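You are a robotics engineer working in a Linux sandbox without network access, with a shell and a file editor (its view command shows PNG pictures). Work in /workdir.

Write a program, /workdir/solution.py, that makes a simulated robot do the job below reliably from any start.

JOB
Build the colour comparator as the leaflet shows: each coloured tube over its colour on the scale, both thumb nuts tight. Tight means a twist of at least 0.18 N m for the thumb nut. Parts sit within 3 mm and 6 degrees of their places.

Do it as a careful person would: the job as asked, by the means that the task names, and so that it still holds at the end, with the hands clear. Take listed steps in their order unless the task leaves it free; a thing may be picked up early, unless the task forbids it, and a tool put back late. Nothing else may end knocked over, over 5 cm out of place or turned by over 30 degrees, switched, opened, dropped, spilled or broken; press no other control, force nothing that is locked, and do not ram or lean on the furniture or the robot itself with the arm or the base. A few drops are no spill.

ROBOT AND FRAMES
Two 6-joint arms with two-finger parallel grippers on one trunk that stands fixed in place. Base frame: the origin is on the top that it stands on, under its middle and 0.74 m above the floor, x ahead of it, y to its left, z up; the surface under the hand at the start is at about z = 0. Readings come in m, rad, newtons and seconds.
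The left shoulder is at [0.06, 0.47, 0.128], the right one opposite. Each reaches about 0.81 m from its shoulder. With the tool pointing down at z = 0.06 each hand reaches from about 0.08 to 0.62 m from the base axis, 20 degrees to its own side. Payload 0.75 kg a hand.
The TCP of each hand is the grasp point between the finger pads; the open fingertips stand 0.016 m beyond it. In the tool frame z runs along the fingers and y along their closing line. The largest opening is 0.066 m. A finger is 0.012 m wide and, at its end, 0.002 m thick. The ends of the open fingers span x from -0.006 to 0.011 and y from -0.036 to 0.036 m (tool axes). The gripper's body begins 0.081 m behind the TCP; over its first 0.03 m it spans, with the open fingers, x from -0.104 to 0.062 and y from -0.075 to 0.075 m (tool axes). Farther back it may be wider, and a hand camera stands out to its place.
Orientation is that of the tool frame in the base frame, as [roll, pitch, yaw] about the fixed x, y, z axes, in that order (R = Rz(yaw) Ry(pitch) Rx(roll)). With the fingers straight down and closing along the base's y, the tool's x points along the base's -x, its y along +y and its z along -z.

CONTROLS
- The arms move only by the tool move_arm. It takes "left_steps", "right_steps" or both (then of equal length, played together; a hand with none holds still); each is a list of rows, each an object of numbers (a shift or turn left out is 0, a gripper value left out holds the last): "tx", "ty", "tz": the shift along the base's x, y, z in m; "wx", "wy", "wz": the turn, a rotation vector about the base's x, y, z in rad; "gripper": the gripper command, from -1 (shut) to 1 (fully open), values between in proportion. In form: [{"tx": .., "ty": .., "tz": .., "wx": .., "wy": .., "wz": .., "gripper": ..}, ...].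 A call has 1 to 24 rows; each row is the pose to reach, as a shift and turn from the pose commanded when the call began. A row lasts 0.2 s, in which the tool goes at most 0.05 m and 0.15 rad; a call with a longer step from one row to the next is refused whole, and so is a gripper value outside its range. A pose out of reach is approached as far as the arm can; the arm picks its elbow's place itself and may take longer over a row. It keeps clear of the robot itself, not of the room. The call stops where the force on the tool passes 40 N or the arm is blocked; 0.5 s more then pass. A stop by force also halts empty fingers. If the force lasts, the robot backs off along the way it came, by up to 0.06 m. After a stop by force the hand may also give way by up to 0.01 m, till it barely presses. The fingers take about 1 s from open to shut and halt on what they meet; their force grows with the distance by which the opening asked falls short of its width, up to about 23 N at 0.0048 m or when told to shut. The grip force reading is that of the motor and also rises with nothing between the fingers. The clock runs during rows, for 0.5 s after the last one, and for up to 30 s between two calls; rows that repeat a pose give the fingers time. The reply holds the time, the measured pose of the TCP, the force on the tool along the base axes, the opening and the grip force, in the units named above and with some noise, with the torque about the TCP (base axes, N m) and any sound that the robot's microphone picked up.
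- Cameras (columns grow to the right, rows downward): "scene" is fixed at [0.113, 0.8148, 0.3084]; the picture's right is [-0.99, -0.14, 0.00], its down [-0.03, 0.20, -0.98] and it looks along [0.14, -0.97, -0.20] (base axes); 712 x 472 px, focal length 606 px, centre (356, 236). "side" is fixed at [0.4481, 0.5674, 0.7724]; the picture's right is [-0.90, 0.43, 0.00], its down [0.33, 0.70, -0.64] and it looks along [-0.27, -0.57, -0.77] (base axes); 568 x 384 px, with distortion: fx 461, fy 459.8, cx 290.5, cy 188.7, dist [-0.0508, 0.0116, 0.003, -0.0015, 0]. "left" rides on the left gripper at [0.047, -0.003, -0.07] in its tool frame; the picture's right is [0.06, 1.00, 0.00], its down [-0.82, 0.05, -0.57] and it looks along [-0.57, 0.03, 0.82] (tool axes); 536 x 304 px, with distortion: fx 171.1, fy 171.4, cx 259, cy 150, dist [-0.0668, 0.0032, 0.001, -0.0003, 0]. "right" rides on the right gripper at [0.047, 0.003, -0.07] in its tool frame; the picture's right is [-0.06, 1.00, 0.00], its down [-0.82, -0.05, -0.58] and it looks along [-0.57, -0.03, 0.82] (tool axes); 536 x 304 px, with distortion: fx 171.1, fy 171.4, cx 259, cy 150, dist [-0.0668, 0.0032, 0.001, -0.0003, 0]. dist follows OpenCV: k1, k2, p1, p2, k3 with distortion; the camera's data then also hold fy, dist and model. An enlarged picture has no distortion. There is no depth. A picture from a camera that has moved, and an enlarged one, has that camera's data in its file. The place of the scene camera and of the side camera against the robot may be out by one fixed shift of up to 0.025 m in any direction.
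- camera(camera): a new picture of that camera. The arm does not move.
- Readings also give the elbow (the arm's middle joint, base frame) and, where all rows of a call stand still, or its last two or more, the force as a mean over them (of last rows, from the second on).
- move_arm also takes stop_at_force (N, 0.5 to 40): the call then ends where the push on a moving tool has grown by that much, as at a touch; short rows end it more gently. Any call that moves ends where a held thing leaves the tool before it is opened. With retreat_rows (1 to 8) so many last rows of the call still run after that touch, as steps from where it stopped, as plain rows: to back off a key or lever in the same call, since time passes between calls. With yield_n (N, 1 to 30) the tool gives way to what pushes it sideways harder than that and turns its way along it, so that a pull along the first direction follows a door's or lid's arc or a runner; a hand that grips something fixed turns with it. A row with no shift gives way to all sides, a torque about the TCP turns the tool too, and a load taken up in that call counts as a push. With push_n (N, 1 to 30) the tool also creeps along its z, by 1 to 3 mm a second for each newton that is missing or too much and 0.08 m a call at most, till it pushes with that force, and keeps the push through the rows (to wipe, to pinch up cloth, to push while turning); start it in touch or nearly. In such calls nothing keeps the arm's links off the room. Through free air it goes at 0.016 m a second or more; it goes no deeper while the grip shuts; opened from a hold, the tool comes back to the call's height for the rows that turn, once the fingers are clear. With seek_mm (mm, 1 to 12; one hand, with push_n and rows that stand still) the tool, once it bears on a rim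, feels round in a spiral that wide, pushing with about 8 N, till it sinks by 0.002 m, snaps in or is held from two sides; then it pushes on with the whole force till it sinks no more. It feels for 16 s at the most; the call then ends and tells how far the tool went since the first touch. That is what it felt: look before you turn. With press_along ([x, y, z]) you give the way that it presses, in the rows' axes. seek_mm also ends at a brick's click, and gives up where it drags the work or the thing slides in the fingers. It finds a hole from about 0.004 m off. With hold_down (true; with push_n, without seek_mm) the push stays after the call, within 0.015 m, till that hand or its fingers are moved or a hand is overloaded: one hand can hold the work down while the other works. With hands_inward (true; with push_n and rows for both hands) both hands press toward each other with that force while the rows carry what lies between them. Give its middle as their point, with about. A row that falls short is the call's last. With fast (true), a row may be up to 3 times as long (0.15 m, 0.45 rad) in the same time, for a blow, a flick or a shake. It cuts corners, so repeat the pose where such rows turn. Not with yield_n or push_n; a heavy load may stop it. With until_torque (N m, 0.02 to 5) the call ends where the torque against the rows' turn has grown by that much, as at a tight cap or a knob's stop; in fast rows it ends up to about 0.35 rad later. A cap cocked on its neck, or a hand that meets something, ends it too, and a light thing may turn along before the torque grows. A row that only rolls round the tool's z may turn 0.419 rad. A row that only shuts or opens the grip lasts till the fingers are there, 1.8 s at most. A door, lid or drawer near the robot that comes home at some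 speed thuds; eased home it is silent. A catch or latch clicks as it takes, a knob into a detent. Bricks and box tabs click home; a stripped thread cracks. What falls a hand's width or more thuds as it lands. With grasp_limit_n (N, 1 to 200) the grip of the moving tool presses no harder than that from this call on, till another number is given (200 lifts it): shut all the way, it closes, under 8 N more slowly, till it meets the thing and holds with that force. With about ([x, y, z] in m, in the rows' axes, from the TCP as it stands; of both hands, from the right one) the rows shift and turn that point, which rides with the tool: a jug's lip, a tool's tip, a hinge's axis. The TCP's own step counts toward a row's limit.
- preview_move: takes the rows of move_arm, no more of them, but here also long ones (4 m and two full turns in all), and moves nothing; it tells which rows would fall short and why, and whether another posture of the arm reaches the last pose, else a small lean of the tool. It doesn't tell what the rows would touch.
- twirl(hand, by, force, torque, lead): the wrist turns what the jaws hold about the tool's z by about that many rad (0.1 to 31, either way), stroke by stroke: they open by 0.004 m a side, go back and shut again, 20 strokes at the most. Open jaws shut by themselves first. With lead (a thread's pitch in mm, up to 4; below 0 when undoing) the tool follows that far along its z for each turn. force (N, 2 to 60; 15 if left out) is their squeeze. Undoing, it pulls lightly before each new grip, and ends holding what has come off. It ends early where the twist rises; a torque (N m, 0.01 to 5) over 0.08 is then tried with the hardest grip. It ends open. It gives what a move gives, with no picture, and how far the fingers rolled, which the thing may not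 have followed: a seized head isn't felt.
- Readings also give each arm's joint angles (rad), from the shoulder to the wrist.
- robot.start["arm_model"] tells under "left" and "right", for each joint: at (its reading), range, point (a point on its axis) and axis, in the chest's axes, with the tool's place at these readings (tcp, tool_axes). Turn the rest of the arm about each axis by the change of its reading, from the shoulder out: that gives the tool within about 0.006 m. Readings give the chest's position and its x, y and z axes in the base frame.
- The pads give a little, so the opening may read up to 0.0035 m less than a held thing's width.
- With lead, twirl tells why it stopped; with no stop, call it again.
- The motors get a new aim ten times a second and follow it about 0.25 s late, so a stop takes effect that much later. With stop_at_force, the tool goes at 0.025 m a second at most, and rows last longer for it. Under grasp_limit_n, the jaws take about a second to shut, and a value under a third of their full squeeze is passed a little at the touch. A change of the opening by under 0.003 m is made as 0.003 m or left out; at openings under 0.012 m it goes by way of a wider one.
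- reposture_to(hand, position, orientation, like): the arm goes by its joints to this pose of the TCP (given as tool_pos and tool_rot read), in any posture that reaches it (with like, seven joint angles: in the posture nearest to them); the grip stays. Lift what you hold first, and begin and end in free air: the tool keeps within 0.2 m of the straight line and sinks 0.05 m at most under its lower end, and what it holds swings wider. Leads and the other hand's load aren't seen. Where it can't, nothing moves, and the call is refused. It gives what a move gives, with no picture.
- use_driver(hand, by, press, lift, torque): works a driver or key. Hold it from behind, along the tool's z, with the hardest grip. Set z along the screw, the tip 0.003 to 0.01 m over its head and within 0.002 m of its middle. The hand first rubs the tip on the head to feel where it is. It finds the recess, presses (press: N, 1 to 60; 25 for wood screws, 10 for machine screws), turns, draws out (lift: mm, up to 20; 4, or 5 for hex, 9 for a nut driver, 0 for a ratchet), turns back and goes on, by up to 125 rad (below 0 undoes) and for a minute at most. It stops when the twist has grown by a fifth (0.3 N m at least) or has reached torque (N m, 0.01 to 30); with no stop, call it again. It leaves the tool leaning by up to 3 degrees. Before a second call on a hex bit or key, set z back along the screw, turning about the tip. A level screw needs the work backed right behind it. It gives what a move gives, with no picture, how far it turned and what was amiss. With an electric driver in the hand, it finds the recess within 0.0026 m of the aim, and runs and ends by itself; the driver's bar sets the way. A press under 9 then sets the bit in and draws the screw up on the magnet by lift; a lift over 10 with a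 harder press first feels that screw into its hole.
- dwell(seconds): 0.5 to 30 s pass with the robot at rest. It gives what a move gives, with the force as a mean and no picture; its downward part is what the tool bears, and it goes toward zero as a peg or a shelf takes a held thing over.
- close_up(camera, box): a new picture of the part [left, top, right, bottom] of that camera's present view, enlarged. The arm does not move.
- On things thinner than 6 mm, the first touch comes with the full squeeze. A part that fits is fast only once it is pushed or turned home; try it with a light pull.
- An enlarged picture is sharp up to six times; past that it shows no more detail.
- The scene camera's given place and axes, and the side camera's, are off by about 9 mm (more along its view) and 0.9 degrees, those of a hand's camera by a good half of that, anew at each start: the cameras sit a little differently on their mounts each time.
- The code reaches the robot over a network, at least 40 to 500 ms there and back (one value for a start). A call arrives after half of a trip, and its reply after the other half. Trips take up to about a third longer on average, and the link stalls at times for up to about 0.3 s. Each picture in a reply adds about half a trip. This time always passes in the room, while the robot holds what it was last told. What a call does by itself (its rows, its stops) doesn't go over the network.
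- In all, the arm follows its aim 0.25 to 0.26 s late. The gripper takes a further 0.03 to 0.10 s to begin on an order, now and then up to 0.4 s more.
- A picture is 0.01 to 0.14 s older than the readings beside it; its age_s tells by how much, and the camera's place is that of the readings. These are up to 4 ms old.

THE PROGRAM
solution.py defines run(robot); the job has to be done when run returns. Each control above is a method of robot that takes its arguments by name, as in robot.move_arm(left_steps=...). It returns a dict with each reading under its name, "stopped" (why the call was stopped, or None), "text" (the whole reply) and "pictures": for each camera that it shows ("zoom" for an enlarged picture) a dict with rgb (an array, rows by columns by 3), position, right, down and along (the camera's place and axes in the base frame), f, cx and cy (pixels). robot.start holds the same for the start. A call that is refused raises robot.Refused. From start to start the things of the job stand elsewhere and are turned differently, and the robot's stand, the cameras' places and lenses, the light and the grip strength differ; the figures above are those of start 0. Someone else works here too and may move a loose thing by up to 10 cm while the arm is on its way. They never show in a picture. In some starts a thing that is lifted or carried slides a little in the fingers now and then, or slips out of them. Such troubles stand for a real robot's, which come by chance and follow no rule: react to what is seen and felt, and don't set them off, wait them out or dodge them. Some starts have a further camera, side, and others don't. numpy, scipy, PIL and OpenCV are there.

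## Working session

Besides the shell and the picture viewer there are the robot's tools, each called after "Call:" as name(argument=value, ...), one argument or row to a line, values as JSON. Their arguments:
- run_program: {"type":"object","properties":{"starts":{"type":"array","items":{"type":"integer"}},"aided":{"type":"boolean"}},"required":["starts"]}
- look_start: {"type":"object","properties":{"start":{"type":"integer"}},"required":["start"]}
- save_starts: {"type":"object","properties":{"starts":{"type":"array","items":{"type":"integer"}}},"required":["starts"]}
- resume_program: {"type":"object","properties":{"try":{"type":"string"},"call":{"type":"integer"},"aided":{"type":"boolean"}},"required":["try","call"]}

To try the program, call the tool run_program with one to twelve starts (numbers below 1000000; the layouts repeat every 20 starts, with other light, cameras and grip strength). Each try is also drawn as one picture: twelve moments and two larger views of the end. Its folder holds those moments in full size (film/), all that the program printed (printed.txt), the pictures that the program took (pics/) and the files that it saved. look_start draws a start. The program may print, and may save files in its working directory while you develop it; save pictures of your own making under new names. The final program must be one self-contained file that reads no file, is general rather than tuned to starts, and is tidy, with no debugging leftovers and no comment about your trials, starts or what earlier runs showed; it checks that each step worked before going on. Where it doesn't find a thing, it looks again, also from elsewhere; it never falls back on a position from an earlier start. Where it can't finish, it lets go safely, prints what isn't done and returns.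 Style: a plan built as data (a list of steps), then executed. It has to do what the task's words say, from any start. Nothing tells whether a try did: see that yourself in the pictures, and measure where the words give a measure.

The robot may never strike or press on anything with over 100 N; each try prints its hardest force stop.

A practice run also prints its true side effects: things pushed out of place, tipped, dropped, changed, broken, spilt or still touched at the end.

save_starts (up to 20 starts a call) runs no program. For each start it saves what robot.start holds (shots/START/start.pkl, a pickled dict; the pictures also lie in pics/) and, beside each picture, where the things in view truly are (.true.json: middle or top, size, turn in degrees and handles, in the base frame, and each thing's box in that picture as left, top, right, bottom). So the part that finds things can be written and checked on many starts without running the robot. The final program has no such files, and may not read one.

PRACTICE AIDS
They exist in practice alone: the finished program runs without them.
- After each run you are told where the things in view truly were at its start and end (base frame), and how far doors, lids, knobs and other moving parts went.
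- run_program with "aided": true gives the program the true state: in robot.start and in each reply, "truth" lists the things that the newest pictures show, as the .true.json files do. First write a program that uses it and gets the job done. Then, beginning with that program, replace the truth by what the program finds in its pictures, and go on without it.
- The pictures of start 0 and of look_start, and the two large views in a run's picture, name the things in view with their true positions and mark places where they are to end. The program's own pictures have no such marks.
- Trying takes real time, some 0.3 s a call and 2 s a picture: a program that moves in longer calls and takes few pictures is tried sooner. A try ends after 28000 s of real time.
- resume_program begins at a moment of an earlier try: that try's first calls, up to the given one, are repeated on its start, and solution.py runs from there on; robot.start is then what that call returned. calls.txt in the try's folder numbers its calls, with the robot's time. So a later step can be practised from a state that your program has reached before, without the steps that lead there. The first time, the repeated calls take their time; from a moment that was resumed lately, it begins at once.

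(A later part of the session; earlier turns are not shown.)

```bash
cd /workdir && cat src/g_survey.py src/i_job.py
```

```text
# ---------------------------------------------------------------- finding things

def ramp(value, low, high):
    return np.clip((value - low) / (high - low), 0, 1)


class TopView:
    """Pictures from above, fused into maps of how dark, grey, pale and brassy each spot is against the bench."""

    STEP = 4 * MM
    X, Y = np.meshgrid(np.arange(-0.1, 0.85, STEP), np.arange(-0.6, 0.6, STEP), indexing="ij")
    POINTS = np.c_[X.ravel(), Y.ravel(), np.full(X.size, 10 * MM)]
    BENCH = (X > 0.05) & (X < 0.4) & (np.abs(Y) < 0.45)

    def __init__(self, shots, known):
        """Each shot is (arm, joint readings, view, foreground). What known things cover is left blank."""
        total, weights = np.zeros((4, *self.X.shape)), 1e-3
        for arm, q, view, foreground in shots:
            camera = arm.camera_at(q)
            points = apply(inv(camera), self.POINTS)
            clear = unhidden(points, view.shows(points), foreground, 3 * MM)
            colour = np.log(view.sample(view.project(points).reshape(*self.X.shape, 2)) + 10)
            colour -= np.median(colour[self.BENCH & clear.reshape(self.X.shape)], axis=0)
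            warmth, dark = colour[..., 0] - colour[..., 2], ramp(-colour.mean(2), 0.6, 1.0)
            clear = unhidden(points, clear, {frame: inv(camera) @ frame.pose() for frame in known}, 7 * MM)
            weight = (clear * (camera[2, 3] / np.linalg.norm(points, axis=1)) ** 6).reshape(self.X.shape)
            total += weight * np.array([dark, ramp(-warmth, 0.04, 0.11) * (1 - dark),
                                        ramp(-warmth, -0.08, 0.08), ramp(warmth, 0.12, 0.35)])
            weights = weights + weight
        self.cues = dict(zip(("dark", "grey", "pale", "brass"), np.float32(total / weights)))

    def stencil(self, frames, back):
        """Weights that add up the rim of the frames' footprint, less the bench round it, about the first frame."""
        half = int(max(frame.shape.radius for frame in frames) / self.STEP) + 7
        steps = np.arange(-half, half + 1) * self.STEP
        points = apply(frames[0].pose(), np.transpose(grid(steps, steps, (3 * MM, 10 * MM, 18 * MM))))
        distance = np.min([frame.shape.distance(apply(inv(frame.pose()), points)) for frame in frames], 0)
        covered = distance.reshape(len(steps), len(steps), -1).min(2) < 0
        depth, away = (distance_transform_edt(mask) * self.STEP for mask in (covered, ~covered))
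        inside, around = np.array([covered & (depth < 30 * MM), (away > 5 * MM) & (away < 22 * MM)]) & (steps < back)
        return np.float32(inside / inside.sum() - around / around.sum())

    def matches(self, frames, sought):
        """The likeliest places of the first frame, which carries the others, the best first."""
        stencil = self.stencil(frames, sought.back)
        middle = (len(stencil) // 2,) * 2
        yaws = np.arange(*sought.yaws, 3)
        scores = np.array([cv2.filter2D(self.cues[sought.cue], -1, borderType=cv2.BORDER_CONSTANT,
                                        kernel=cv2.warpAffine(stencil, cv2.getRotationMatrix2D(middle, yaw, 1), stencil.shape))
                           for yaw in yaws.tolist()])
        region = (self.X > sought.xs[0]) & (self.X < sought.xs[1]) & (self.Y > sought.ys[0]) & (self.Y < sought.ys[1])
        score, places = scores.max(0) * region, []
        while score.max() > sought.least and len(places) < 4:
            at = np.unravel_index(score.argmax(), score.shape)
            places.append(on_table(self.X[at], self.Y[at], yaws[scores[:, at[0], at[1]].argmax()] * DEG))
            note('match', frames[0].name, '%.2f' % score.max(), mmdeg(places[-1])[[0, 1, 5]])
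            score[np.hypot(self.X - self.X[at], self.Y - self.Y[at]) < 20 * MM + len(stencil) * self.STEP / 5] = 0
        return places


@dataclass(frozen=True)
class Sought:
    """How a thing shows in the top view: its cue, the least score, the range of its turn (degrees), the
    turns that look alike from afar, the part of the bench where it may stand, and up to which y of its
    own its outline can be seen."""

    cue: str
    least: float
    yaws: tuple = (0, 1)
    alike: tuple = (0,)
    xs: tuple = (-0.05, 0.62)
    ys: tuple = (-0.5, 0.5)
    back: float = np.inf

    def near(self, place):
        """The same for a thing that has been moved a little from a known place, and may carry parts by now."""
        (x, y), yaw = place[:2, 3], heading(place) / DEG
        return replace(self, least=0.12, yaws=(yaw - 42, yaw + 43), alike=(0,), xs=(x - 0.14, x + 0.14), ys=(y - 0.14, y + 0.14))


class Surveyor(Scene):
    """Finds the things on the bench."""

    STATIONS = ((0.22, 0.75, 0.38, 0, -0.2, 0), (0.4, 1.15, 0.36, -0.95, -0.2, 0),
                (0.37, 0.7, 0.37, 0.75, -0.15, 0), (0.42, 0.9, 0.36, -2.2, -0.1, 0))
    ROUGH = spread_of((7, 7, 0.2), (0.05, 0.05, 2.5))

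    def __init__(self, robot):
        super().__init__(robot)
        self.shots, self.sought = [], {}

    def free_arm(self, point):
        """The arm that is nearer to the point, unless it holds something."""
        arm = self.left if point[1] > 0 else self.right
        return arm.partner if arm.held else arm

    def lose(self, thing):
        if thing not in self.lost:
            self.lost.append(thing)

    def missing(self, thing):
        """The trouble of not seeing a thing where it should be; what it stands in is in doubt from now on."""
        if (thing.parent or thing) not in self.doubted:
            self.doubted.append(thing.parent or thing)
        return Trouble(f"the {thing.name} is not seen where it should be")

    def survey(self, stray=0.0):
        """Take pictures of the whole bench from above, from the usual stations or from some way off them."""
        self.shots = []
        for arm in self.arms:
            self.make_way(arm)
            mirror = -np.sign(arm.kin.shoulder[1]) * np.array([0, 1, 0, 1, 0, 0]) + (1, 0, 1, 0, 1, 1)
            for station in self.STATIONS:
                stations = station + stray * self.random.uniform(-1, 1, (6, 6)) * (0.04, 0.2, 0, 0.7, 0, 0)
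                with suppress(NoWay):
                    self.go_to_any(arm, tools_at(arm.kin, stations * mirror), rest=2)
                    self.shots.append((arm, arm.q, self.photograph(arm)[0], self.foreground(arm)))

    def candidates(self, thing):
        return TopView(self.shots, self.located() + [self.stand]).matches(self.riders(thing), self.sought[thing])

    def find(self, thing):
        """Find a lost thing in the survey, and make sure of it by a close look."""
        sought = self.sought[thing]
        for place in self.candidates(thing):
            self.lost.remove(thing)
            self.doubted.append(thing)
            try:
                found = self.confirm(thing, [place @ on_table(0, 0, yaw * DEG) for yaw in sought.alike])
            except Trouble:
                found = False
            self.doubted.pop()
            if found:
                self.sought[thing] = sought if isinstance(thing, Part) else sought.near(thing.pose())
                return
            self.lost.append(thing)
        self.survey(stray=1)
        raise Trouble(f"the {thing.name} was not found")

    def find_again(self, thing):
        """See whether a doubted thing still stands where it stood; if not, search for it."""
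        if thing not in self.lost and not self.confirm(thing, [thing.pose()]):
            self.lose(thing)
            self.survey()
        if thing in self.lost:
            self.find(thing)
        self.doubted.remove(thing)

    def confirm(self, thing, places):
        """Tell at which of these places the thing stands, if at any, by its edges and those of long parts on it."""
        arm, postures = self.free_arm(places[0][:3, 3]), []
        frames = [rider for rider in self.riders(thing) if rider is thing or rider.kind in (BAR, SCREEN)]
        self.make_way(arm)
        size = max(frame.shape.radius for frame in frames)
        for _ in range(2):
            thing.put(None, places[0], self.ROUGH)
            target = apply(thing.pose(), thing.shape.centre * (1, 1, 0.6))
            self.go_to_view(arm, target, frames, (0.22, 0.27, 0.32), postures, side=(0, 0, 0.3))
            postures.append(arm.q)
            views, merits = self.photograph(arm, [(target, size + 15 * MM)]), []
            for place in places:
                thing.put(None, place, self.ROUGH)
                merits.append(self.fit(arm, views, frames, 10)[3][:, 0].mean())
            thing.put(None, places[np.argmax(merits)], self.ROUGH)
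            note('confirm', thing.name, np.array(merits))
            if max(merits) > 0.6 and self.register(arm, views, frames, 20, share=0.6):
                return True
        return False

    def calibrate(self, arm, landmark):
        """Learn the errors of an arm's readings from views of one thing in several postures."""
        self.make_way(arm)
        postures, fused = [], 0
        while fused < 4:
            if len(postures) == 10:
                raise self.missing(landmark)
            self.go_to_view(arm, landmark.position((0, 0, 40)), [landmark], (0.19, 0.25) if fused else (0.26, 0.32), postures)
            postures.append(arm.q)
            fused += landmark in self.look(arm, [landmark] + arm.fingers, tries=14, share=0.62)

    def read_colours(self, holder, patches, side):
        """Which colour each patch, some points on the holder, shows from this side of it."""
        patches = np.array(patches) * MM
        target, postures = apply(holder.pose(), patches.mean((0, 1))), []
        arm = self.free_arm(target)
        for arm in (arm, arm.partner) * 2:
            self.make_way(arm)
            self.go_to_view(arm, target, [holder], unlike=postures, side=holder.pose()[:3, :3] @ side)
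            postures.append(arm.q)
            views = self.photograph(arm, [(target, 0.1)])
            if self.register(arm, views, [holder]):
                place = inv(arm.camera.pose()) @ holder.pose()
                samples = [views[-1].strongest_colour(apply(place, patch)) for patch in patches]
                note('colours', holder.name, np.array(samples).T)
                if names := name_colours(samples):
                    return names
        self.doubted.append(holder)
        raise Trouble(f"the colours on the {holder.name} could not be told apart")


# ---------------------------------------------------------------- the job

class Job(Handler):
    """The kit of the colour comparator, and the actions that the plan is made of."""

    TRIES = 7

    def __init__(self, robot):
        super().__init__(robot)
        self.leaflet = self.add("leaflet", leaflet_shape())
        self.block = self.add("comparator block", block_shape())
        self.rack = self.add("tube rack", rack_shape())
        rest = self.add("parts rest", rest_shape())
        self.add_part("top bar", BAR, Seat.on(rest, (0, 0, 14), FLAT), spread_of(0.3, (0.2, 0.05, 0.1)))
        self.add_part("screen", SCREEN, Seat.on(rest, (0, 48, 4), CLIPS), spread_of(0.3, (1, 0.05, 0.1)))
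        self.tubes = [self.add_part("long cell", CELL, Seat.on(self.rack, (x, y, RACK_FLOOR_Z), RACK_HOLE),
                                    spread_of(0.3, (0.4, 0.4, 0.01))) for x, y in RACK_HOLES]
        nuts = [self.add_part("thumb nut", NUT, Seat(None, np.eye(4), FLAT), np.zeros(6)) for _ in range(2)]
        self.sought = {self.leaflet: Sought("pale", 0.35, (-126, -53), xs=(0.38, 0.72), ys=(-0.22, 0.22), back=0),
                       self.block: Sought("dark", 0.3, (0, 180), (0, 180)),
                       self.rack: Sought("grey", 0.3, (0, 90), (0, 90)),
                       rest: Sought("grey", 0.25, (0, 360), (0, 180)),
                       **dict.fromkeys(nuts, Sought("brass", 0.08, ys=(-0.58, 0.58)))}
        self.lost = list(self.sought)
        self.seats, self.chosen = {}, {}

    # -- finding

    def look_around(self):
        for arm in self.arms:
            self.register(arm, self.photograph(arm), arm.fingers, tries=12)
            arm.synchronise()
        self.survey()

    def find_leaflet(self):
        """The leaflet is only in the way, as are the wall and whatever else stands in line with its back."""
        self.lose(self.leaflet)
        places = self.candidates(self.leaflet)
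        if not places:
            self.survey(stray=1)
            raise Trouble("the leaflet was not found")
        self.leaflet.put(None, places[0], self.ROUGH)
        self.lost.remove(self.leaflet)
        x = places[0][0, 3] / MM
        self.background.shape = boxes_shape(((x + 25, 2000), (-900, 900), (0, 150)),
                                            ((x + 100, 2000), (-900, 900), (0, 900)))

    def find_all(self, name):
        for thing in [thing for thing in self.lost if thing.name == name]:
            self.find(thing)

    def calibrate_arm(self, name):
        self.calibrate(self.left if name == "left" else self.right, self.block)

    def sort_tubes(self):
        """Name the tubes in the rack by their colours; the two clear ones are the long cells."""
        caps = [[(x + dx, y + dy, RACK_FLOOR_Z + TUBE_LENGTH - 3) for dx in (-4, 0, 4) for dy in (-4, 0, 4)]
                for x, y in RACK_HOLES]
        for colour, index in self.read_colours(self.rack, caps, (0, 0, 1)).items():
            tube = self.tubes[index]
            tube.name, tube.kind, tube.shape = f"{colour} tube", TUBE, TUBE.shape

    def read_scale(self):
        """Learn from the scale which pocket takes which colour, and lay out all seats on the block."""
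        patches = [[(x + dx, SCALE_Y, SCALE_Z + dz) for dx in (-4, 4) for dz in np.arange(-3, 3.1, 0.5)] for x in POCKET_X]
        places = {colour: ((POCKET_X[index], ROW_Y, FLOOR_Z), POCKET)
                  for colour, index in self.read_colours(self.block, patches, (0, -0.77, 0.64)).items()}
        note('scale', [(name, place[0][0]) for name, place in places.items()], [tube.name for tube in self.tubes])
        places.update({"slot": ((0, SLOT_Y, FLOOR_Z), SLOT),
                       "posts": ((0, ROW_Y, BAR_Z), STUDS),
                       "left stud": ((-STUD_X, ROW_Y, BAR_Z + BAR_HEIGHT + THREAD_START), THREAD),
                       "right stud": ((STUD_X, ROW_Y, BAR_Z + BAR_HEIGHT + THREAD_START), THREAD),
                       "test": ((CELL_X[0], ROW_Y, FLOOR_Z), BAR_HOLE),
                       "blank": ((CELL_X[1], ROW_Y, FLOOR_Z), BAR_HOLE)})
        self.seats = {name: Seat.on(self.block, *place) for name, place in places.items()}

    # -- building

    def install(self, name, place):
        """Put a part of this name, the handier if there are two, into its place on the block."""
        seat = self.seats[place]
        if place not in self.chosen:
            parts = [thing for thing in self.things if thing.name == name and thing not in self.chosen.values()]
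            self.chosen[place] = min(parts, key=lambda part: len(parts) > 1 and self.choose_grasp(part, seat)[0])
        self.transfer(self.chosen[place], seat)

    def screw_tight(self, place):
        home = Seat(self.block, self.seats[place].local @ shift(z=-THREAD_START * MM), THREAD)
        self.tighten(self.chosen[place], home)

    # -- troubles

    def perform(self, step):
        """Carry a step out. After a trouble, take stock and try again, in other postures."""
        for arm in self.arms:
            arm.shunned = []
        for attempt in range(self.TRIES):
            try:
                if attempt:
                    self.recover(grasp_anew=attempt % 2 == 0)
                return step.action(self, *step.arguments)
            except (Trouble, self.robot.Refused) as trouble:
                note('TROUBLE', trouble)
                print("trouble:", trouble)  # dev
                if attempt == self.TRIES - 1:
                    raise Trouble(str(trouble)) from trouble
                for arm in self.arms:
                    arm.shunned.append(arm.q)

    def recover(self, grasp_anew):
        for arm in self.arms:
            self.withdraw(arm)
        if self.doubted:
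            self.stand_back()
        for thing in list(self.doubted):
            self.find_again(thing)
        for arm in self.arms:
            if arm.held and grasp_anew:
                self.place(arm, arm.held.seat)

    def give_up(self):
        """Put what is in hand back, or else down on the bench, and take the hands clear."""
        self.doubted = []
        for arm in self.arms:
            for leave in (lambda: self.place(arm, arm.held.seat), lambda: self.set_down(arm)):
                with suppress(Trouble, self.robot.Refused):
                    self.withdraw(arm)
                    if arm.held:
                        leave()
        with suppress(Trouble, self.robot.Refused):
            self.stand_back()


@dataclass(frozen=True)
class Step:
    goal: str
    action: object
    arguments: tuple = ()


PLAN = [
    Step("look the bench over", Job.look_around),
    Step("find the leaflet", Job.find_leaflet),
    Step("find the comparator block", Job.find_all, ("comparator block",)),
    *(Step(f"calibrate the {name} arm", Job.calibrate_arm, (name,)) for name in ("left", "right")),
    Step("place the leaflet more exactly", Job.find_leaflet),
    *(Step(f"find each {name}", Job.find_all, (name,)) for name in ("tube rack", "parts rest", "thumb nut")),
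    Step("tell the tubes apart", Job.sort_tubes),
    Step("read the colour scale", Job.read_scale),
    Step("stand the screen in its slot", Job.install, ("screen", "slot")),
    *(Step(f"put the {colour} tube over its colour", Job.install, (f"{colour} tube", colour)) for colour in HUES),
    Step("lay the top bar on the posts", Job.install, ("top bar", "posts")),
    Step("set a thumb nut on the left stud", Job.install, ("thumb nut", "left stud")),
    Step("screw the left thumb nut tight", Job.screw_tight, ("left stud",)),
    Step("set a thumb nut on the right stud", Job.install, ("thumb nut", "right stud")),
    Step("screw the right thumb nut tight", Job.screw_tight, ("right stud",)),
    Step("put a long cell in at TEST", Job.install, ("long cell", "test")),
    Step("put a long cell in at BLANK", Job.install, ("long cell", "blank")),
    Step("take the hands clear", Job.stand_back),
]


def run(robot):
    job = Job(robot)
    for number, step in enumerate(PLAN):
        note('STEP', step.goal)
        try:
            job.perform(step)
        except Trouble as trouble:
            job.give_up()
            print(f"Stopped: {trouble}. Not done: " + "; ".join(left.goal for left in PLAN[number:]) + ".")
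            return
    print("The colour comparator is built.")
```

```bash
cd /workdir && cat src/h_handling.py; cat dev/hooks.py dev/main.py
```

```text
# ---------------------------------------------------------------- picking and placing

def leading_end(tool):
    """Which end of a long part, +1 or -1 along x, the camera of a tool with this pose looks toward."""
    return -1 if tool[0, 0] > 0 else 1


class Insertion:
    """Brings the part that an arm holds into a seat, with a look after every move."""

    def __init__(self, scene, arm, seat):
        self.scene, self.arm, self.part, self.seat, self.entry = scene, arm, arm.held, seat, seat.entry
        grasp = inv(self.part.relative())
        for self.short in (0, 2, 4, 8, 12):
            strain = scene.ways_to_put(arm, self.part, grasp, seat, self.short * MM)
            if np.isfinite(strain.min()):
                break
        else:
            raise Trouble(f"the {self.part.name} cannot be seated from this grasp")
        note('short', self.short, 'strain %.1f' % strain.min())
        self.symmetry = self.part.kind.symmetries()[strain.argmin()]
        self.lead = leading_end(self.symmetry @ grasp)
        self.cameras, self.watched_from, self.aside = [arm], [], np.eye(4)

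    def goal(self, stage):
        return self.seat.pose() @ self.aside @ self.entry.pose(stage, self.lead) @ self.symmetry

    def tool_for(self, stage):
        return self.goal(stage) @ inv(self.part.relative())

    def miss(self, stage):
        """By how many mm both ends of the part lie off a stage, in the seat's axes."""
        ends = np.array([(side * self.entry.span / 2 * MM, 0, 0) for side in (-1, 1)])
        out = (apply(self.part.pose(), ends) - apply(self.goal(stage), ends)) @ self.seat.pose()[:3, :3] / MM  # dev
        note('miss', stage, out.ravel()[:6 if self.entry.span else 3], 'lean %.1f' % (lean(inv(self.goal(stage)) @ self.part.pose()) / DEG), 'sd', '%.2f' % self.doubt())
        return (apply(self.part.pose(), ends) - apply(self.goal(stage), ends)) @ self.seat.pose()[:3, :3] / MM

    def doubt(self):
        """The standard deviation, in mm, of where the part lies across the seat."""
        estimator = self.scene.filter
        _, jacobian = estimator.predict(self.seat.holder or self.arm, [self.part])
        return np.sqrt(np.linalg.eigvalsh(jacobian[:2] @ estimator.cov @ jacobian[:2].T).max()) / MM

    def move(self, stage, speed, free=False):
        self.arm.slide(self.tool_for(stage), speed, free)

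    def wiggle(self, stage):
        """Press on toward a stage and a little past it, in a small circle."""
        angle = np.arange(11) * np.pi / 4
        radius = np.r_[0, np.full(9, 1.2), 0] * MM
        circle = shift(radius * np.cos(angle), radius * np.sin(angle), -5 * MM)
        self.arm.follow(circle @ self.tool_for(stage), 0.02, rest=1, free=False)

    def watch(self):
        """Look with the other hand's camera too, from a place where it has not been yet."""
        other = self.arm.partner
        if self.seat.holder:
            other.grip(FULL_GAP)
            with suppress(NoWay):
                self.scene.go_to_view(other, self.part.position(), [self.part, self.seat.holder], (0.2, 0.26, 0.33), self.watched_from)
                self.cameras = [self.arm, other]
        self.watched_from.append(other.q)
        self.look()

    def look(self):
        """See where the part, which may have slid in the fingers, lies against its seat."""
        scene, part, holder = self.scene, self.part, self.seat.holder
        if not part.kind.fills(self.arm.gap) and np.hypot(*self.miss(self.entry.gate)[0, :2]) < 20:
            part.seat = self.seat
        scene.check_fingers(self.arm, part)
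        shots = {eyes: scene.photograph(eyes, part.spots()) for eyes in self.cameras}

        def seen(frame, noise, tries):
            frame.blur(noise)
            return any([scene.register(eyes, views, [frame], tries) for eyes, views in shots.items()])

        if holder and not (seen(holder, spread_of((0.15, 0.15, 0), (0, 0, 0.05)), 4) or seen(holder, scene.NUDGE, 16)):
            raise scene.missing(holder)
        if not any(seen(part, part.pad_noise((slide, 0.03, slide), (0.03, slide, 0.03)), tries)
                   for slide, tries in ((0.7, 3), (4, 16))):
            raise Trouble(f"the {part.name} is not seen in the fingers")

    def line_up(self):
        """Come down to the gate, always from above so that the joints trail alike, till the aim is good."""
        for attempt in range(7):
            self.move(self.entry.hover, 0.04, free=True)
            self.move(self.entry.gate, 0.025, free=True)
            self.look()
            if self.doubt() > 0.55 and len(self.watched_from) < 3:
                note('doubt', self.doubt())
                self.watch()
            if np.hypot(*self.miss(self.entry.gate)[:, :2].T).max() < self.entry.tolerance * (1 + 0.15 * attempt):
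                return

    def sink(self):
        """Go in stage by stage. Where the part sticks, draw it out again and return False."""
        for stage in self.entry.inside:
            self.move(stage, 0.02)
            self.look()
            if self.miss(stage)[:, 2].max() > self.entry.lag:
                note('WIGGLE')
                self.wiggle(stage)
                self.look()
            if self.miss(stage)[:, 2].max() > self.entry.lag:
                rise = self.miss(self.entry.gate)[:, 2].min() * -MM
                self.arm.slide(shift(z=rise + 3 * MM) @ self.arm.pose(), 0.03)
                note('JAM')
                return False
        self.move((0, 0, self.short + 2, 0), 0.04)
        self.move((0, 0, self.short - 3, 0), 0.02)
        return True

    def run(self):
        scene, arm, holder = self.scene, self.arm, self.seat.holder
        scene.make_way(arm)
        scene.go_to(arm, self.tool_for(self.entry.above), rest=1)
        note('own view', holder and scene.view_merit(arm, self.tool_for(self.entry.gate), [holder]))
        if holder and (self.entry.watched or arm.shunned or scene.view_merit(arm, self.tool_for(self.entry.gate), [holder]) < -0.7):
            self.watch()
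        else:
            self.look()
        for jams in range(5):
            self.line_up()
            if self.sink():
                return
            if len(self.cameras) == 1 or jams % 2:
                self.watch()
            self.aside = shift(*scene.random.normal(size=2) * 0.25 * jams * MM)
        raise Trouble(f"the {self.part.name} did not go in")


class Handler(Surveyor):
    """Picks parts up and puts them into their seats."""

    HOVER = 35 * MM
    NUDGE = spread_of((3, 3, 0), (0, 0, 1))

    # -- choosing

    def strain(self, arm, tools, gap, ignore):
        """How awkward each way (a row of tool poses) is for the arm; infinite where it cannot go."""
        ignore = [*ignore, *arm.partner.body()]
        joints, room = arm.solve(tools)
        room = room.min(1)
        strain = np.where(room > 0.03, 0.05 / (room + 0.02).clip(0.01) + 0.25 * np.abs(joints[:, 0, 3])
                          + 0.03 * np.abs(joints[:, 0, 5]) + likeness(joints[:, 0], arm.shunned), np.inf)
        from_foot = np.linalg.norm(apply(tools[:, 0], arm.shape.corners)[..., :2] - arm.kin.shoulder[:2], axis=-1).min(1)
        strain += 3 * ramp(-from_foot, -0.125, -0.095)
        spare = np.full(len(tools), np.inf)
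        for stage in range(tools.shape[1]):
            open_ways = np.flatnonzero(np.isfinite(strain) & (spare > 1 * MM))
            if len(open_ways):
                found = self.clearance(arm, tools[open_ways, stage], gap, carrying=[], ignore=ignore)
                spare[open_ways] = np.minimum(spare[open_ways], found)
        return np.where(spare > 1 * MM, strain + 4 * MM / spare.clip(1 * MM), np.inf)

    def ways_to_take(self, arm, part, grasp):
        """The strain of taking the part with this grasp, for each of its symmetries."""
        tools = part.pose() @ part.kind.symmetries() @ grasp
        top = max(self.HOVER, part.seat.entry.hover[2] * MM)
        return self.strain(arm, shift(z=np.array([0, 0.5, 1]) * top) @ tools[:, None], part.kind.opening * MM, [part])

    def ways_to_put(self, arm, part, grasp, seat, short=0):
        """The strain of seating the part from this grasp, or of ending so much short, for each of its symmetries."""
        ways, entry = [], seat.entry
        for symmetry in part.kind.symmetries():
            lead = leading_end(symmetry @ grasp)
            stages = [shift(z=short), entry.pose(entry.gate, lead), entry.pose(entry.above, lead)]
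            ways.append(seat.pose() @ stages @ symmetry @ grasp)
        return self.strain(arm, np.array(ways), (part.kind.width + 8) * MM, [part])

    def choose_grasp(self, part, seat):
        """The least strain with which one arm can bring the part to the seat, that arm, and its grasp."""
        best = (np.inf, None, None)
        for grasp, cost in zip(*part.kind.grasps()):
            for arm in self.arms:
                if cost + 0.5 < best[0]:
                    strain = cost + self.ways_to_take(arm, part, grasp).min()
                    if strain < best[0]:
                        strain += self.ways_to_put(arm, part, grasp, seat).min()
                    if strain < best[0]:
                        best = (strain, arm, grasp)
        return best

    # -- checking

    def jostle(self, part):
        """Allow for a touch on the part having shifted what it stands in."""
        if part.parent is not None:
            part.parent.blur(spread_of((0.5, 0.5, 0), (0, 0, 0.15)))

    def spot(self, arm, part):
        """Look at a standing part and its holder, allowing for a small shift. Tells whether it was seen."""
        views, frames = self.photograph(arm, part.spots()), part.with_holder()
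        if part in self.register(arm, views, frames, 8, share=0.6):
            return True
        part.blur(part.kind.seated * 1.5)
        frames[0].blur(self.NUDGE)
        return part in self.register(arm, views, frames, 16)

    def aim_at(self, arm, part):
        if not self.spot(arm, part):
            raise self.missing(part)

    def check_fingers(self, arm, part):
        if not part.kind.fills(arm.gap):
            raise Trouble(f"the {part.name} is not between the fingers")

    def sits(self, arm, part, seat):
        """Whether a look, if need be from elsewhere, shows the part in the seat."""
        postures = []
        self.jostle(part)
        while not (self.spot(arm, part) and seat.holds(part)):
            note('not seated', mmdeg(inv(seat.pose()) @ part.pose()))
            if len(postures) == 2:
                return False
            postures.append(arm.q)
            part.blur(part.kind.seated)
            self.make_way(arm)
            self.go_to_view(arm, apply(part.pose(), part.shape.centre), part.with_holder(), unlike=postures)
        note('seated', mmdeg(inv(seat.pose()) @ part.pose()))
        return True

    # -- taking and leaving

    def pick(self, arm, part, grasp):
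        kind = part.kind
        self.make_way(arm)
        arm.grip(kind.opening * MM, grasp_limit_n=200)
        strain = self.ways_to_take(arm, part, grasp)
        spins = kind.symmetries()[np.argsort(strain)[:np.isfinite(strain).sum()]]
        part.spin(spins[self.go_to_any(arm, shift(z=self.HOVER) @ part.pose() @ spins @ grasp, 1, self.HOVER)])
        self.aim_at(arm, part)
        arm.slide(shift(z=20 * MM) @ part.pose() @ grasp, 0.06, free=True)
        self.aim_at(arm, part)
        arm.slide(part.pose() @ grasp, 0.04)
        note('grasp err', mmdeg(inv(part.pose() @ grasp) @ arm.pose()))
        arm.grip(0)
        self.check_fingers(arm, part)
        off = to_twist(inv(grasp) @ inv(part.pose()) @ arm.pose()) * (1, 0, 1, 0, 1, 0)
        self.jostle(part)
        if part.parent is None:
            part.seat = Seat(None, part.pose(), FLAT)
        part.put(arm, inv(grasp @ from_twist(off)), np.zeros(6))
        part.blur(part.pad_noise((1, 0.25, 1), (0.4, 1.5, 0.3)))
        arm.held = part
        arm.slide(shift(z=part.seat.entry.hover[2] * MM) @ arm.pose(), 0.06)
        self.check_fingers(arm, part)
        self.look(arm, [part], part.spots())
        note('in hand', mmdeg(part.relative() @ grasp), 'gap %.1f' % (arm.gap / MM))

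    def let_go(self, arm, seat):
        arm.relax()
        arm.grip((arm.held.kind.width + 9) * MM)
        arm.held.settle(seat)
        arm.held = None
        arm.slide(shift(z=25 * MM) @ arm.pose(), 0.06)
        arm.synchronise()

    def place(self, arm, seat):
        part = arm.held
        Insertion(self, arm, seat).run()
        self.let_go(arm, seat)
        if not self.sits(arm, part, seat):
            raise self.missing(part)

    def transfer(self, part, seat):
        """Bring a part from where it stands, or from the hand that holds it, into the seat."""
        if part.parent not in self.arms:
            if part.seat is seat and self.sits(self.free_arm(part.position()), part, seat):
                return
            strain, arm, grasp = self.choose_grasp(part, seat)
            if arm is None:
                raise Trouble(f"no arm can bring the {part.name} to its place")
            note('==', part.name.replace(' ', '_'), arm.name, 'strain %.1f' % strain, 'tilt %.0f' % (180 - lean(grasp) / DEG), 'at', grasp[:3, 3] / MM)
            self.pick(arm, part, grasp)
        self.place(part.parent, seat)

    def set_down(self, arm):
        """Leave what an arm holds on the nearest free spot of the bench."""
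        part = arm.held
        x, y, yaw = grid(np.arange(0.14, 0.5, 0.04), np.arange(-0.4, 0.41, 0.04), np.array([0, -0.6, 0.6]))
        places = pose(turn(2, heading(part.pose()) + yaw), np.c_[x, y, 0 * x])
        places = places[np.argsort(np.linalg.norm(places[:, :3, 3] - part.position(), axis=1) + 0.1 * np.abs(yaw))]
        tools = shift(z=25 * MM) @ places @ inv(part.relative())
        tools = tools[arm.solve(tools)[1] > 0.15]
        self.go_to_any(arm, tools[self.clearance(arm, tools) > 18 * MM])
        arm.slide(shift(z=-part.position()[2] - 2 * MM) @ arm.pose(), 0.02)
        self.let_go(arm, Seat(None, on_table(*part.position()[:2], heading(part.pose())), FLAT))

    def withdraw(self, arm):
        """Free an arm from whatever it was at, and raise it till it is clear."""
        arm.synchronise()
        if arm.held and not arm.held.kind.fills(arm.gap):
            arm.held.settle(arm.held.seat)
            arm.held = None
        if not arm.held and arm.gap < 32 * MM:
            arm.grip(arm.gap + 12 * MM, grasp_limit_n=200)
        tools = shift(z=np.arange(0, 0.14, 0.01)) @ arm.pose()
        tools = tools[:1 + np.cumprod(arm.solve(tools[1:])[1] > 0.03).sum()]
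        clear = np.flatnonzero(self.clearance(arm, tools, ignore=arm.partner.body()) > 12 * MM)
        best = clear[0] if len(clear) else len(tools) - 1
        if best:
            arm.slide(tools[best], 0.05)

    # -- turning nuts

    def free_roll(self, arm, nut):
        """Tool poses round the nut's head for the longest roll that this arm can make there."""
        tool = pose(pointing(0, 0), nut.position((0, 0, NUT_GRIP_Z)))
        tools = tool @ pose(turn(2, np.linspace(-2.8, 2.8, 29) - arm.solve(tool)[0][5]))
        spare = self.clearance(arm, tools, 40 * MM, ignore=self.riders(nut.parent) + arm.partner.body())
        free = (spare > 10 * MM) & (arm.solve(shift(z=15 * MM) @ tools)[1] > 0.03)
        return max((tools[run[free[run]]] for run in np.split(np.arange(len(tools)), np.flatnonzero(~free))), key=len)

    def centre_on(self, arm, nut):
        """Bring the open fingers round the nut's head, with the wrist's axis on the stud."""
        for attempt in range(4):
            nut.blur(spread_of((0.05, 0.05, 0.7), 0))
            self.jostle(nut)
            self.aim_at(arm, nut)
            goal = nut.position((0, 0, NUT_GRIP_Z))
            note('centre', (arm.position() - goal) / MM)
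            if np.linalg.norm((arm.position() - goal) * (1, 1, 0.5)) < (1.3 + 0.3 * attempt) * MM:
                return
            arm.slide(pose(pointing(heading(arm.pose()) + np.pi, 0), goal), 0.04)
            arm.relax()

    def run_down(self, arm, nut, seat, first, last):
        """Turn the nut with a light grip, stroke by stroke, till it meets the bar. Returns the idle torque."""
        idle, turned = [], 0
        while turned < 70:
            arm.roll(first, 0.4)
            self.centre_on(arm, nut)
            arm.grip(0, grasp_limit_n=10)
            self.check_fingers(arm, nut)
            reply = arm.roll(last, 0.3, until_torque=0.1)
            self.check_fingers(arm, nut)
            turned += max(arm.q[5] - first, 1)
            height = (inv(seat.pose()) @ nut.pose())[2, 3] / MM
            note('stroke', 'turned %.1f height %.1f' % (turned, height), reply[arm.name + "_moment"][2], (reply['stopped'] or '')[:18])
            arm.grip(38 * MM, grasp_limit_n=200)
            if not reply["stopped"]:
                idle.append(reply[arm.name + "_moment"][2])
                continue
            arm.synchronise()
            if height < 2.5:
                return np.median(idle or [0.06])
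        raise Trouble("the nut does not run down")

    def pull_tight(self, arm, nut, first, idle):
        """Turn the nut on with the full grip, in small steps, till the twist is well above what is asked."""
        for _ in range(3):
            arm.roll(first + self.random.uniform(0, 0.5), 0.4)
            self.centre_on(arm, nut)
            arm.grip(0)
            twists = [0, 0]
            while len(twists) < 27 and np.mean(twists[-2:]) < 1.4 * TIGHT:
                reply = arm.send(np.tile(arm.aim + (0, 0, 0, 0, 0, 0.03), (2, 1)))
                twists.append(reply[arm.name + "_moment"][2] - idle)
            note('twists', np.array(twists[2:]), 'friction', idle)
            self.check_fingers(arm, nut)
            arm.relax()
            arm.grip(38 * MM)
            if np.convolve(twists, (0.5, 0.5)).max() > 1.25 * TIGHT:
                return
        raise Trouble("the nut did not come tight")

    def tighten(self, nut, seat):
        rolls = {arm: self.free_roll(arm, nut) for arm in self.arms}
        arm = max(self.arms, key=lambda arm: len(rolls[arm]) - 30 * np.linalg.norm(arm.kin.shoulder - nut.position()))
        if len(rolls[arm]) < 5:
            raise Trouble("no arm has room to turn the nut")
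        first, last = arm.solve(rolls[arm][[0, -1]])[0][:, 5]
        note('tighten', arm.name, 'roll %.1f %.1f' % (first, last))
        self.make_way(arm)
        arm.grip(38 * MM, grasp_limit_n=200)
        self.go_to(arm, shift(z=15 * MM) @ rolls[arm][0], rest=1)
        self.pull_tight(arm, nut, first, self.run_down(arm, nut, seat, first, last))
        arm.slide(shift(z=18 * MM) @ arm.pose(), 0.06)
        arm.synchronise()
        if not self.sits(arm, nut, seat):
            raise self.missing(nut)
# ======== dev hooks
import pickle, time, os, traceback
np.set_printoptions(precision=2,suppress=True,linewidth=200)
DEV=dict(n=0,dir='.',draw=True,log=[],calls=0,verbose=True)
def note(*a):
    s=' '.join(str(x) for x in a); open(DEV['dir']+'/notes.txt','a').write('[%d] %s\n'%(DEV['calls'],s))
def mmdeg(T): return to_twist(T)/spread_of(1,1)
class Recorder:
    def __init__(s,robot): s.r=robot; s.start=robot.start; s.Refused=robot.Refused; s.truth={}; s.keep(robot.start); DEV['log'].append(('start',{},robot.start)); [p.update(tag=(0,c)) for c,p in robot.start['pictures'].items()]
    def keep(s,r):
        if r.get('truth') is not None: s.last_truth=r['truth']
    def __getattr__(s,name):
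        f=getattr(s.r,name)
        def call(**k):
            r=f(**k); DEV['calls']+=1; s.keep(r)
            for c,p in r.get('pictures',{}).items(): p['tag']=(DEV['calls'],c)
            r2=dict(r); name=='preview_move' and r2.pop('truth',None); r2['pictures']={c:{**p,'rgb':cv2.imencode('.png',p['rgb'])[1]} for c,p in r.get('pictures',{}).items()}
            DEV['log'].append((name,k,r2)); return r
        return call
    def save(s): pickle.dump(DEV['log'],open(DEV['dir']+'/log.pkl','wb')); pickle.dump(DEV.get('fits'),open(DEV['dir']+'/fits.pkl','wb'))
def overlay(view,items,k=2,gamma=0.75):
    im=cv2.resize((255*(view.image[:,:,::-1]/255)**gamma).astype(np.uint8),None,fx=k,fy=k,interpolation=cv2.INTER_CUBIC)
    for place,edges in items:
        px,n,rows,tol=view.edge_rows(place,*edges)
        if not len(px): continue
        off,st=view.nearest_edges(px,n,2.5*tol)
        for u,o,w,t in zip(px,off,st,tol):
            cv2.circle(im,tuple(((u+.5)*k*16-8).astype(int)),18,(0,255,0) if w>0 and abs(o)<t else (0,0,255),-1,cv2.LINE_AA,4)
    return im
def wire(view,im,place,shape,k=2,col=(255,0,255)):
    X=apply(place,shape.skin if len(shape.skin) else shape.corners); ok=view.shows(X)
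    for u in view.project(X[ok]): cv2.circle(im,tuple(((u+.5)*k).astype(int)),2,col,-1)
_vinit=View.__init__
def vinit(self,p): _vinit(self,p); self.tag=p.get('tag')
View.__init__=vinit
_solve=EdgeFit.solve
def solve_dbg(self,tries,random):
    t=time.process_time(); out=_solve(self,tries,random); seen,info,pull,ag=out
    tw=np.concatenate([to_twist(inv(self.places[f])@T) for f,T in zip(self.frames,seen)]); DEV['n']+=1
    note('fit %d'%DEV['n'],'%.1fs'%(time.process_time()-t),' | '.join('%s %.2f/%.2f/%d d%s'%(f.name,*a,np.round(tw[b]/spread_of(1,1),1)) for f,a,b in zip(self.frames,ag,self.blocks)))
    F=list(self.places); DEV.setdefault('fits',[]).append(dict(n=DEV['n'],call=DEV['calls'],views=[v.tag for v in self.views],spread=self.spread,frames=[F.index(f) for f in self.frames],seen=seen,ag=ag,
        places=[(f.name,self.places[f],f.slots is not None,F.index(f.parent) if f.parent in F else None,float(f.shape.centre[1])) for f in F]))
    if DEV['draw']:
        E=self.edges(tw); ims=[cv2.resize(overlay(v,list(zip(seen,E))),(1072,608)) for v in self.views]
        if len(ims)%2 and len(ims)>1: ims.append(ims[0]*0)
        M=ims[0] if len(ims)==1 else np.vstack([np.hstack(ims[i:i+2]) for i in range(0,len(ims),2)])
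        cv2.imwrite(DEV['dir']+'/fit%03d.jpg'%DEV['n'],M,[cv2.IMWRITE_JPEG_QUALITY,88])
    return out
EdgeFit.solve=solve_dbg
def true_frame(t): return pose(turn(2,t['yaw']*DEG),(t['centre'][0],t['centre'][1],t['foot_top_z'][0]))
def truths(T,name): return [t for t in T if t['name']==name]
class FakeRobot:
    class Refused(Exception): pass
    def __init__(s,n): s.start=pickle.load(open('shots/%d/start.pkl'%n,'rb'))
def layout_truth(n):
    import glob,json; T={}
    for f in glob.glob('shots/%d/pics/*.true.json'%n):
        for t in json.load(open(f))['things']: T[(t['name'],tuple(t['centre']))]=t
    return list(T.values())
def unpack(r):
    return {**r,'pictures':{c:{**p,'rgb':p['rgb'] if p['rgb'].ndim==3 else cv2.imdecode(p['rgb'],1)} for c,p in r.get('pictures',{}).items()}}
class Replay:
    class Refused(Exception): pass
    def __init__(s,run): s.L=pickle.load(open(run+'/log.pkl','rb')); s.start=s.L[0][2]; s.i=0
    def __getattr__(s,name):
        def call(**k):
            s.i+=1
            if s.i>=len(s.L) or s.L[s.i][0]!=name: raise SystemExit('replay ends at %d: %s'%(s.i,name))
            return unpack(s.L[s.i][2])
        return call
class Stub:
    def __init__(s,name,shape,slots): s.name,s.shape,s.slots,s.parent=name,shape,slots,None
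    rides_on=Frame.rides_on
_SH={}
def shape_by_name(name,side=0):
    key=(name,side>0 if name=='finger' else 0)
    if key not in _SH:
        _SH[key]=(finger_shape(1 if side>0 else -1) if name=='finger' else palm_shape() if name in('left','right') else link_shape(300,35) if name=='limb' else stand_shape([(0.06,0.47,0.128),(0.06,-0.47,0.128)]) if name in('','stand')
          else tube_shape(CELL_LENGTH) if 'cell' in name else tube_shape(TUBE_LENGTH) if 'tube' in name else globals()[name.split()[-1]+'_shape']())
    return _SH[key]
_LOGS={}
def old_fit(run,rec,shapes={},at_seen=True):
    if run not in _LOGS: _LOGS[run]=pickle.load(open(run+'/log.pkl','rb'))
    views=[View(unpack(_LOGS[run][i][2])['pictures'][c]) for i,c in rec['views']]
    F=[Stub(n,shapes.get(n) or shape_by_name(n,side),slice(0,6) if sl else None) for n,T,sl,par,side in rec['places']]
    for f,p in zip(F,rec['places']): f.parent=None if p[3] is None else F[p[3]]
    places={f:p[1] for f,p in zip(F,rec['places'])}; frames=[F[i] for i in rec['frames']]
    if at_seen: places.update(zip(frames,rec['seen']))
    return EdgeFit(views,frames,places,rec['spread'])
def old_fits(run): return pickle.load(open(run+'/fits.pkl','rb'))
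def doubt(I):
    if I.seat.holder is None: return ''
    (T,),J=I.scene.filter.predict(I.seat.holder,[I.part]); C=J@I.scene.filter.cov@J.T
    return np.round(np.sqrt(np.linalg.eigvalsh(C[:2,:2]).max())/MM,2)
def guarded(body):
    def run(robot):
        R=Recorder(robot)
        try: body(R)
        except Exception: print(traceback.format_exc()[-900:])
        R.save(); print('calls',DEV['calls'],'cpu %.0f'%time.process_time())
    return run
run=guarded(run)
```

```bash
cd /workdir && ls runs | tr '\n' ' ' && cat js.py sl.py nt.sh fakeall.sh && grep -h "miss (-15\|miss (0.3\|miss (1," runs/023*/notes.txt | grep -v "38, 6" | awk '!s[$0]++' | cut -c1-120 | sort -k3,5 -s | head -60
```

```text
002_start1 003_start9 004_start9 005_start4 006_start4 007_start4 008_start1 008_start16 009_start9 010_start9 011_start9 012_start9 013_start9 014_start9 015_start9 016_start9 017_start9 018_start20 018_start21 018_start22 018_start23 018_start24 018_start25 018_start26 018_start27 018_start28 018_start29 019_start40 019_start41 019_start42 019_start43 020_start44 020_start45 020_start47 020_start48 020_start49 020_start50 021_start40 021_start41 021_start44 021_start45 021_start48 021_start50 022_start50 023_start51 023_start52 023_start53 023_start54 023_start55 023_start56 023_start57 023_start58 023_start59 023_start70 """js.py runs...: per sink attempt: kind, own view, sd at gate, miss, jam"""
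import sys,re,numpy as np
rows=[]
for r in sys.argv[1:]:
    name=None; gate=None; first=True
    L=open(r+'/notes.txt').read().split('\n')
    for i,l in enumerate(L):
        w=l.split()
        if len(w)<2: continue
        if w[1]=='==': name=w[2]; tilt=w[7]
        if w[1]=='own': own=w[3]
        if w[1]=='miss':
            st=re.search(r'\((.*?)\)',l).group(1); z=float(st.split(',')[2]); v=np.array(re.search(r'\) \[(.*?)\]',l).group(1).split(),float); sd=w[-1]
            kind='tube' if 'tube' in name else name
            g={'tube':38,'screen':38,'top_bar':25,'thumb_nut':11,'long_cell':84}[kind]
            if z==g and not 'JAM' in L[i+1]: gate=(kind,tilt,own,sd,v,w[0])
        if w[1] in('JAM','seated') and gate:
            rows.append((r[5:],*gate,w[1])); gate=None
for k in('screen','tube','top_bar','thumb_nut','long_cell'):
    R=[x for x in rows if x[1]==k]
    print(k,len(R),'ok sd',np.sort([float(x[4]) for x in R if x[-1]=='seated']))
    for x in R:
        if x[-1]=='JAM': print('   JAM',x[0],x[6],'tilt',x[2],'own %.1f'%float(x[3]),'sd',x[4],x[5])
"""sl.py runs: slip-outs"""
import sys,pickle,re,os,numpy as np
for run in sys.argv[1:]:
    if not os.path.exists(run+'/log.pkl'): continue
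    L=pickle.load(open(run+'/log.pkl','rb')); N=open(run+'/notes.txt').read().split('\n') if os.path.exists(run+'/notes.txt') else []
    picks=[(int(re.match(r'\[(\d+)',l).group(1)),l.split()[2]) for l in N if '] == ' in l]
    for i,(n,k,r) in enumerate(L):
        if isinstance(r,dict) and 'left the tool' in (r.get('stopped') or ''):
            h='left' if 'left hand' in r['stopped'] else 'right'
            j=i-1
            while not(L[j][0]=='move_arm' and any(x.get('gripper')==-1 for x in L[j][1].get(h+'_steps',[]))): j-=1
            p=[b for a,b in picks if a<=i]
            print(run[5:],i,'pick#%d'%len(p),p[-1:],'grasp at',L[j][2][h+'_tool_pos'],'t %.1f'%(r['t']-L[j][2]['t']),'lost at',np.round(np.subtract(r[h+'_tool_pos'],L[j][2][h+'_tool_pos']),3),r['stopped'][:17],'sound',[l for l in r['text'].split('\n') if 'sound' in l or 'thud' in l])
#!/bin/bash
# nt.sh run from-pattern to-pattern: compact notes
sed -n "/$2/,/$3/p" runs/$1/notes.txt | sed -E 's/ +/ /g; s/\[ /[/g; s/ \]/]/g; s/-0\.( |\])/0\1/g; s/ 0\.( |\])/ 0\1/g' | cut -c1-${4:-170}
#!/bin/bash
export OMP_NUM_THREADS=1 OPENBLAS_NUM_THREADS=1
mkdir -p v/f0 v/f1
a=(); b=(); i=0; for n in "$@"; do if ((i++%2)); then b+=($n); else a+=($n); fi; done
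FD=v/f0 python3 dev/fake.py ${a[@]} > v/f0/out.txt 2>&1 & FD=v/f1 python3 dev/fake.py ${b[@]} > v/f1/out.txt 2>&1; wait
grep -h -A12 -E 'Traceback|Stopped|File' v/f?/out.txt
python3 - <<'PY'
import re
for d in('v/f0','v/f1'):
    out=''
    for l in open(d+'/notes.txt'):
        l=l.split('] ',1)[1].strip()
        if l.startswith('####'): out+='\n'+l.split()[-1]+':'
        elif l.startswith('=='):
            w=l.split(); out+=' %s/%s%s/%s'%(w[1][:3],w[2][0].upper(),w[6] if w[6]!='0' else '',w[4])
            if w[1] in('screen','top_bar'): out+='@'+l.split('[')[1].split()[0]
        elif l.startswith('TROUBLE'): out+=' !!'+l[8:]+'!!'
        elif l.startswith('tighten'): out+=' T'+l[8].upper()+('' if '-2.8 2.8' in l else l.split('roll')[1])
        elif l.startswith('VIEW'): out+=' v'+l.split()[-1]
        elif l.startswith('relay'): out+=' RELAY'
    print(out)
PY
[156] miss (-15, -1.7, 23, 6) [ 0.37  1.01 -0.23  0.42  1.04  0.25] lean 0.3 sd 0.17
[213] miss (-15, -1.7, 23, 6) [-0.18  0.74  0.82 -0.06  1.82 -0.25] lean 0.3 sd 0.17
[176] miss (-15, -1.7, 23, 6) [-1.67  1.05 -0.6  -1.61  0.62 -0.02] lean 0.3 sd 0.17
[166] miss (-15, -1.7, 23, 6) [0.71 1.23 0.2  0.77 1.21 0.74] lean 0.2 sd 0.20
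[207] miss (-15, -1.7, 23, 6) [0.15 0.36 1.35 0.12 2.73 1.14] lean 0.2 sd 0.18
[155] miss (-15, -1.7, 23, 6) [ 2.21 -0.25  2.14  2.24  1.94  2.56] lean 0.1 sd 0.17
[160] miss (-15, -1.7, 23, 6) [ 1.51  1.85 -3.    1.53  1.72 -2.89] lean 0.2 sd 0.18
[153] miss (-15, -1.7, 23, 6) [ 0.29  0.76 -2.17  0.33  1.87 -2.48] lean 0.1 sd 0.32
[160] miss (-15, -1.7, 23, 6) [-0.49  1.33 -0.24 -0.45  1.32 -0.59] lean 0.2 sd 0.18
[159] miss (-15, -1.7, 23, 6) [1.64 2.3  1.96 1.65 1.92 1.87] lean 0.0 sd 0.20
[148] miss (-15, 2, 24, 6) [ 0.4  -0.21  0.9   0.42 -0.28  1.16] lean 0.3 sd 0.17
[205] miss (-15, 2, 24, 6) [ 0.22 -0.51 -0.87 -0.01 -0.56  1.44] lean 0.6 sd 0.18
[168] miss (-15, 2, 24, 6) [-0.21 -0.12 -0.01 -0.13 -0.7   0.75] lean 0.2 sd 0.18
[158] miss (-15, 2, 24, 6) [ 0.51 -0.32  1.34  0.61 -0.01  2.33] lean 0.3 sd 0.21
[199] miss (-15, 2, 24, 6) [ 0.54  1.54 -1.52  0.51  0.36 -1.79] lean 0.1 sd 0.18
[147] miss (-15, 2, 24, 6) [-0.19 -0.28  0.13 -0.18  0.64  0.19] lean 0.1 sd 0.18
[152] miss (-15, 2, 24, 6) [-0.68 -1.    1.66 -0.72 -0.09  1.25] lean 0.2 sd 0.18
[145] miss (-15, 2, 24, 6) [-0.22 -0.37 -0.97 -0.27 -0.22 -0.46] lean 0.2 sd 0.32
[152] miss (-15, 2, 24, 6) [-0.04  1.49 -0.65 -0.    0.95 -1.  ] lean 0.2 sd 0.18
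[151] miss (-15, 2, 24, 6) [ 0.3   0.64 -1.61  0.28  0.55 -1.39] lean 0.1 sd 0.21
[164] miss (0.3, -1.5, 22, 6) [ 0.04 -0.36  2.47  0.05  1.04  2.53] lean 0.2 sd 0.17
[221] miss (0.3, -1.5, 22, 6) [0.36 0.7  0.75 0.31 1.52 1.25] lean 0.1 sd 0.17
[184] miss (0.3, -1.5, 22, 6) [-0.62  1.66 -3.45 -0.63  0.96 -3.51] lean 0.4 sd 0.17
[174] miss (0.3, -1.5, 22, 6) [-0.39  0.53  1.34 -0.44  1.26  0.86] lean 0.1 sd 0.20
[215] miss (0.3, -1.5, 22, 6) [-0.36  0.71  0.11 -0.45  2.42 -0.63] lean 0.4 sd 0.17
[163] miss (0.3, -1.5, 22, 6) [-0.07 -0.44  2.39 -0.08  1.87  2.42] lean 0.2 sd 0.18
[168] miss (0.3, -1.5, 22, 6) [-0.23  1.46 -3.51 -0.29  1.51 -4.07] lean 0.2 sd 0.17
[161] miss (0.3, -1.5, 22, 6) [-0.19  0.55  2.52 -0.3   1.43  3.6 ] lean 0.3 sd 0.30
[168] miss (0.3, -1.5, 22, 6) [ 0.15  1.51  0.76  0.25  0.63 -0.21] lean 0.3 sd 0.18
[167] miss (0.3, -1.5, 22, 6) [12.45  9.58 -3.87 12.45  4.12 -3.22] lean 0.5 sd 0.20
[172] miss (1, -1.3, 20, 0) [-1.66  1.19 -5.21 -1.68  0.75 -8.08] lean 0.7 sd 0.18
[229] miss (1, -1.3, 20, 0) [ 2.05  1.08 -0.24  2.06  0.7  -1.97] lean 0.4 sd 0.17
[192] miss (1, -1.3, 20, 0) [-0.79  1.3  -0.05 -0.79  0.79  0.  ] lean 0.1 sd 0.17
[182] miss (1, -1.3, 20, 0) [-0.97  1.28 -1.56 -1.    0.83 -4.89] lean 0.9 sd 0.21
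[223] miss (1, -1.3, 20, 0) [ 0.06  1.88 -3.03  0.05  1.65 -4.7 ] lean 0.9 sd 0.18
[171] miss (1, -1.3, 20, 0) [-0.09  1.11 -2.22 -0.1   1.35 -4.4 ] lean 0.6 sd 0.18
[176] miss (1, -1.3, 20, 0) [-0.47  2.08  2.86 -0.48  1.5   1.18] lean 0.5 sd 0.18
[169] miss (1, -1.3, 20, 0) [ 1.36  0.71 -2.06  1.37  1.13 -4.64] lean 0.7 sd 0.33
[176] miss (1, -1.3, 20, 0) [ 0.25  1.01 -2.18  0.25  0.92 -3.48] lean 0.4 sd 0.18
[175] miss (1, -1.3, 20, 0) [6.54 1.61 8.75 6.7  0.9  0.22] lean 2.1 sd 0.68
[183] miss (1, -1.3, 20, 0) [ 3.5   1.38  0.51  3.58  0.74 -5.47] lean 1.5 sd 0.91
```

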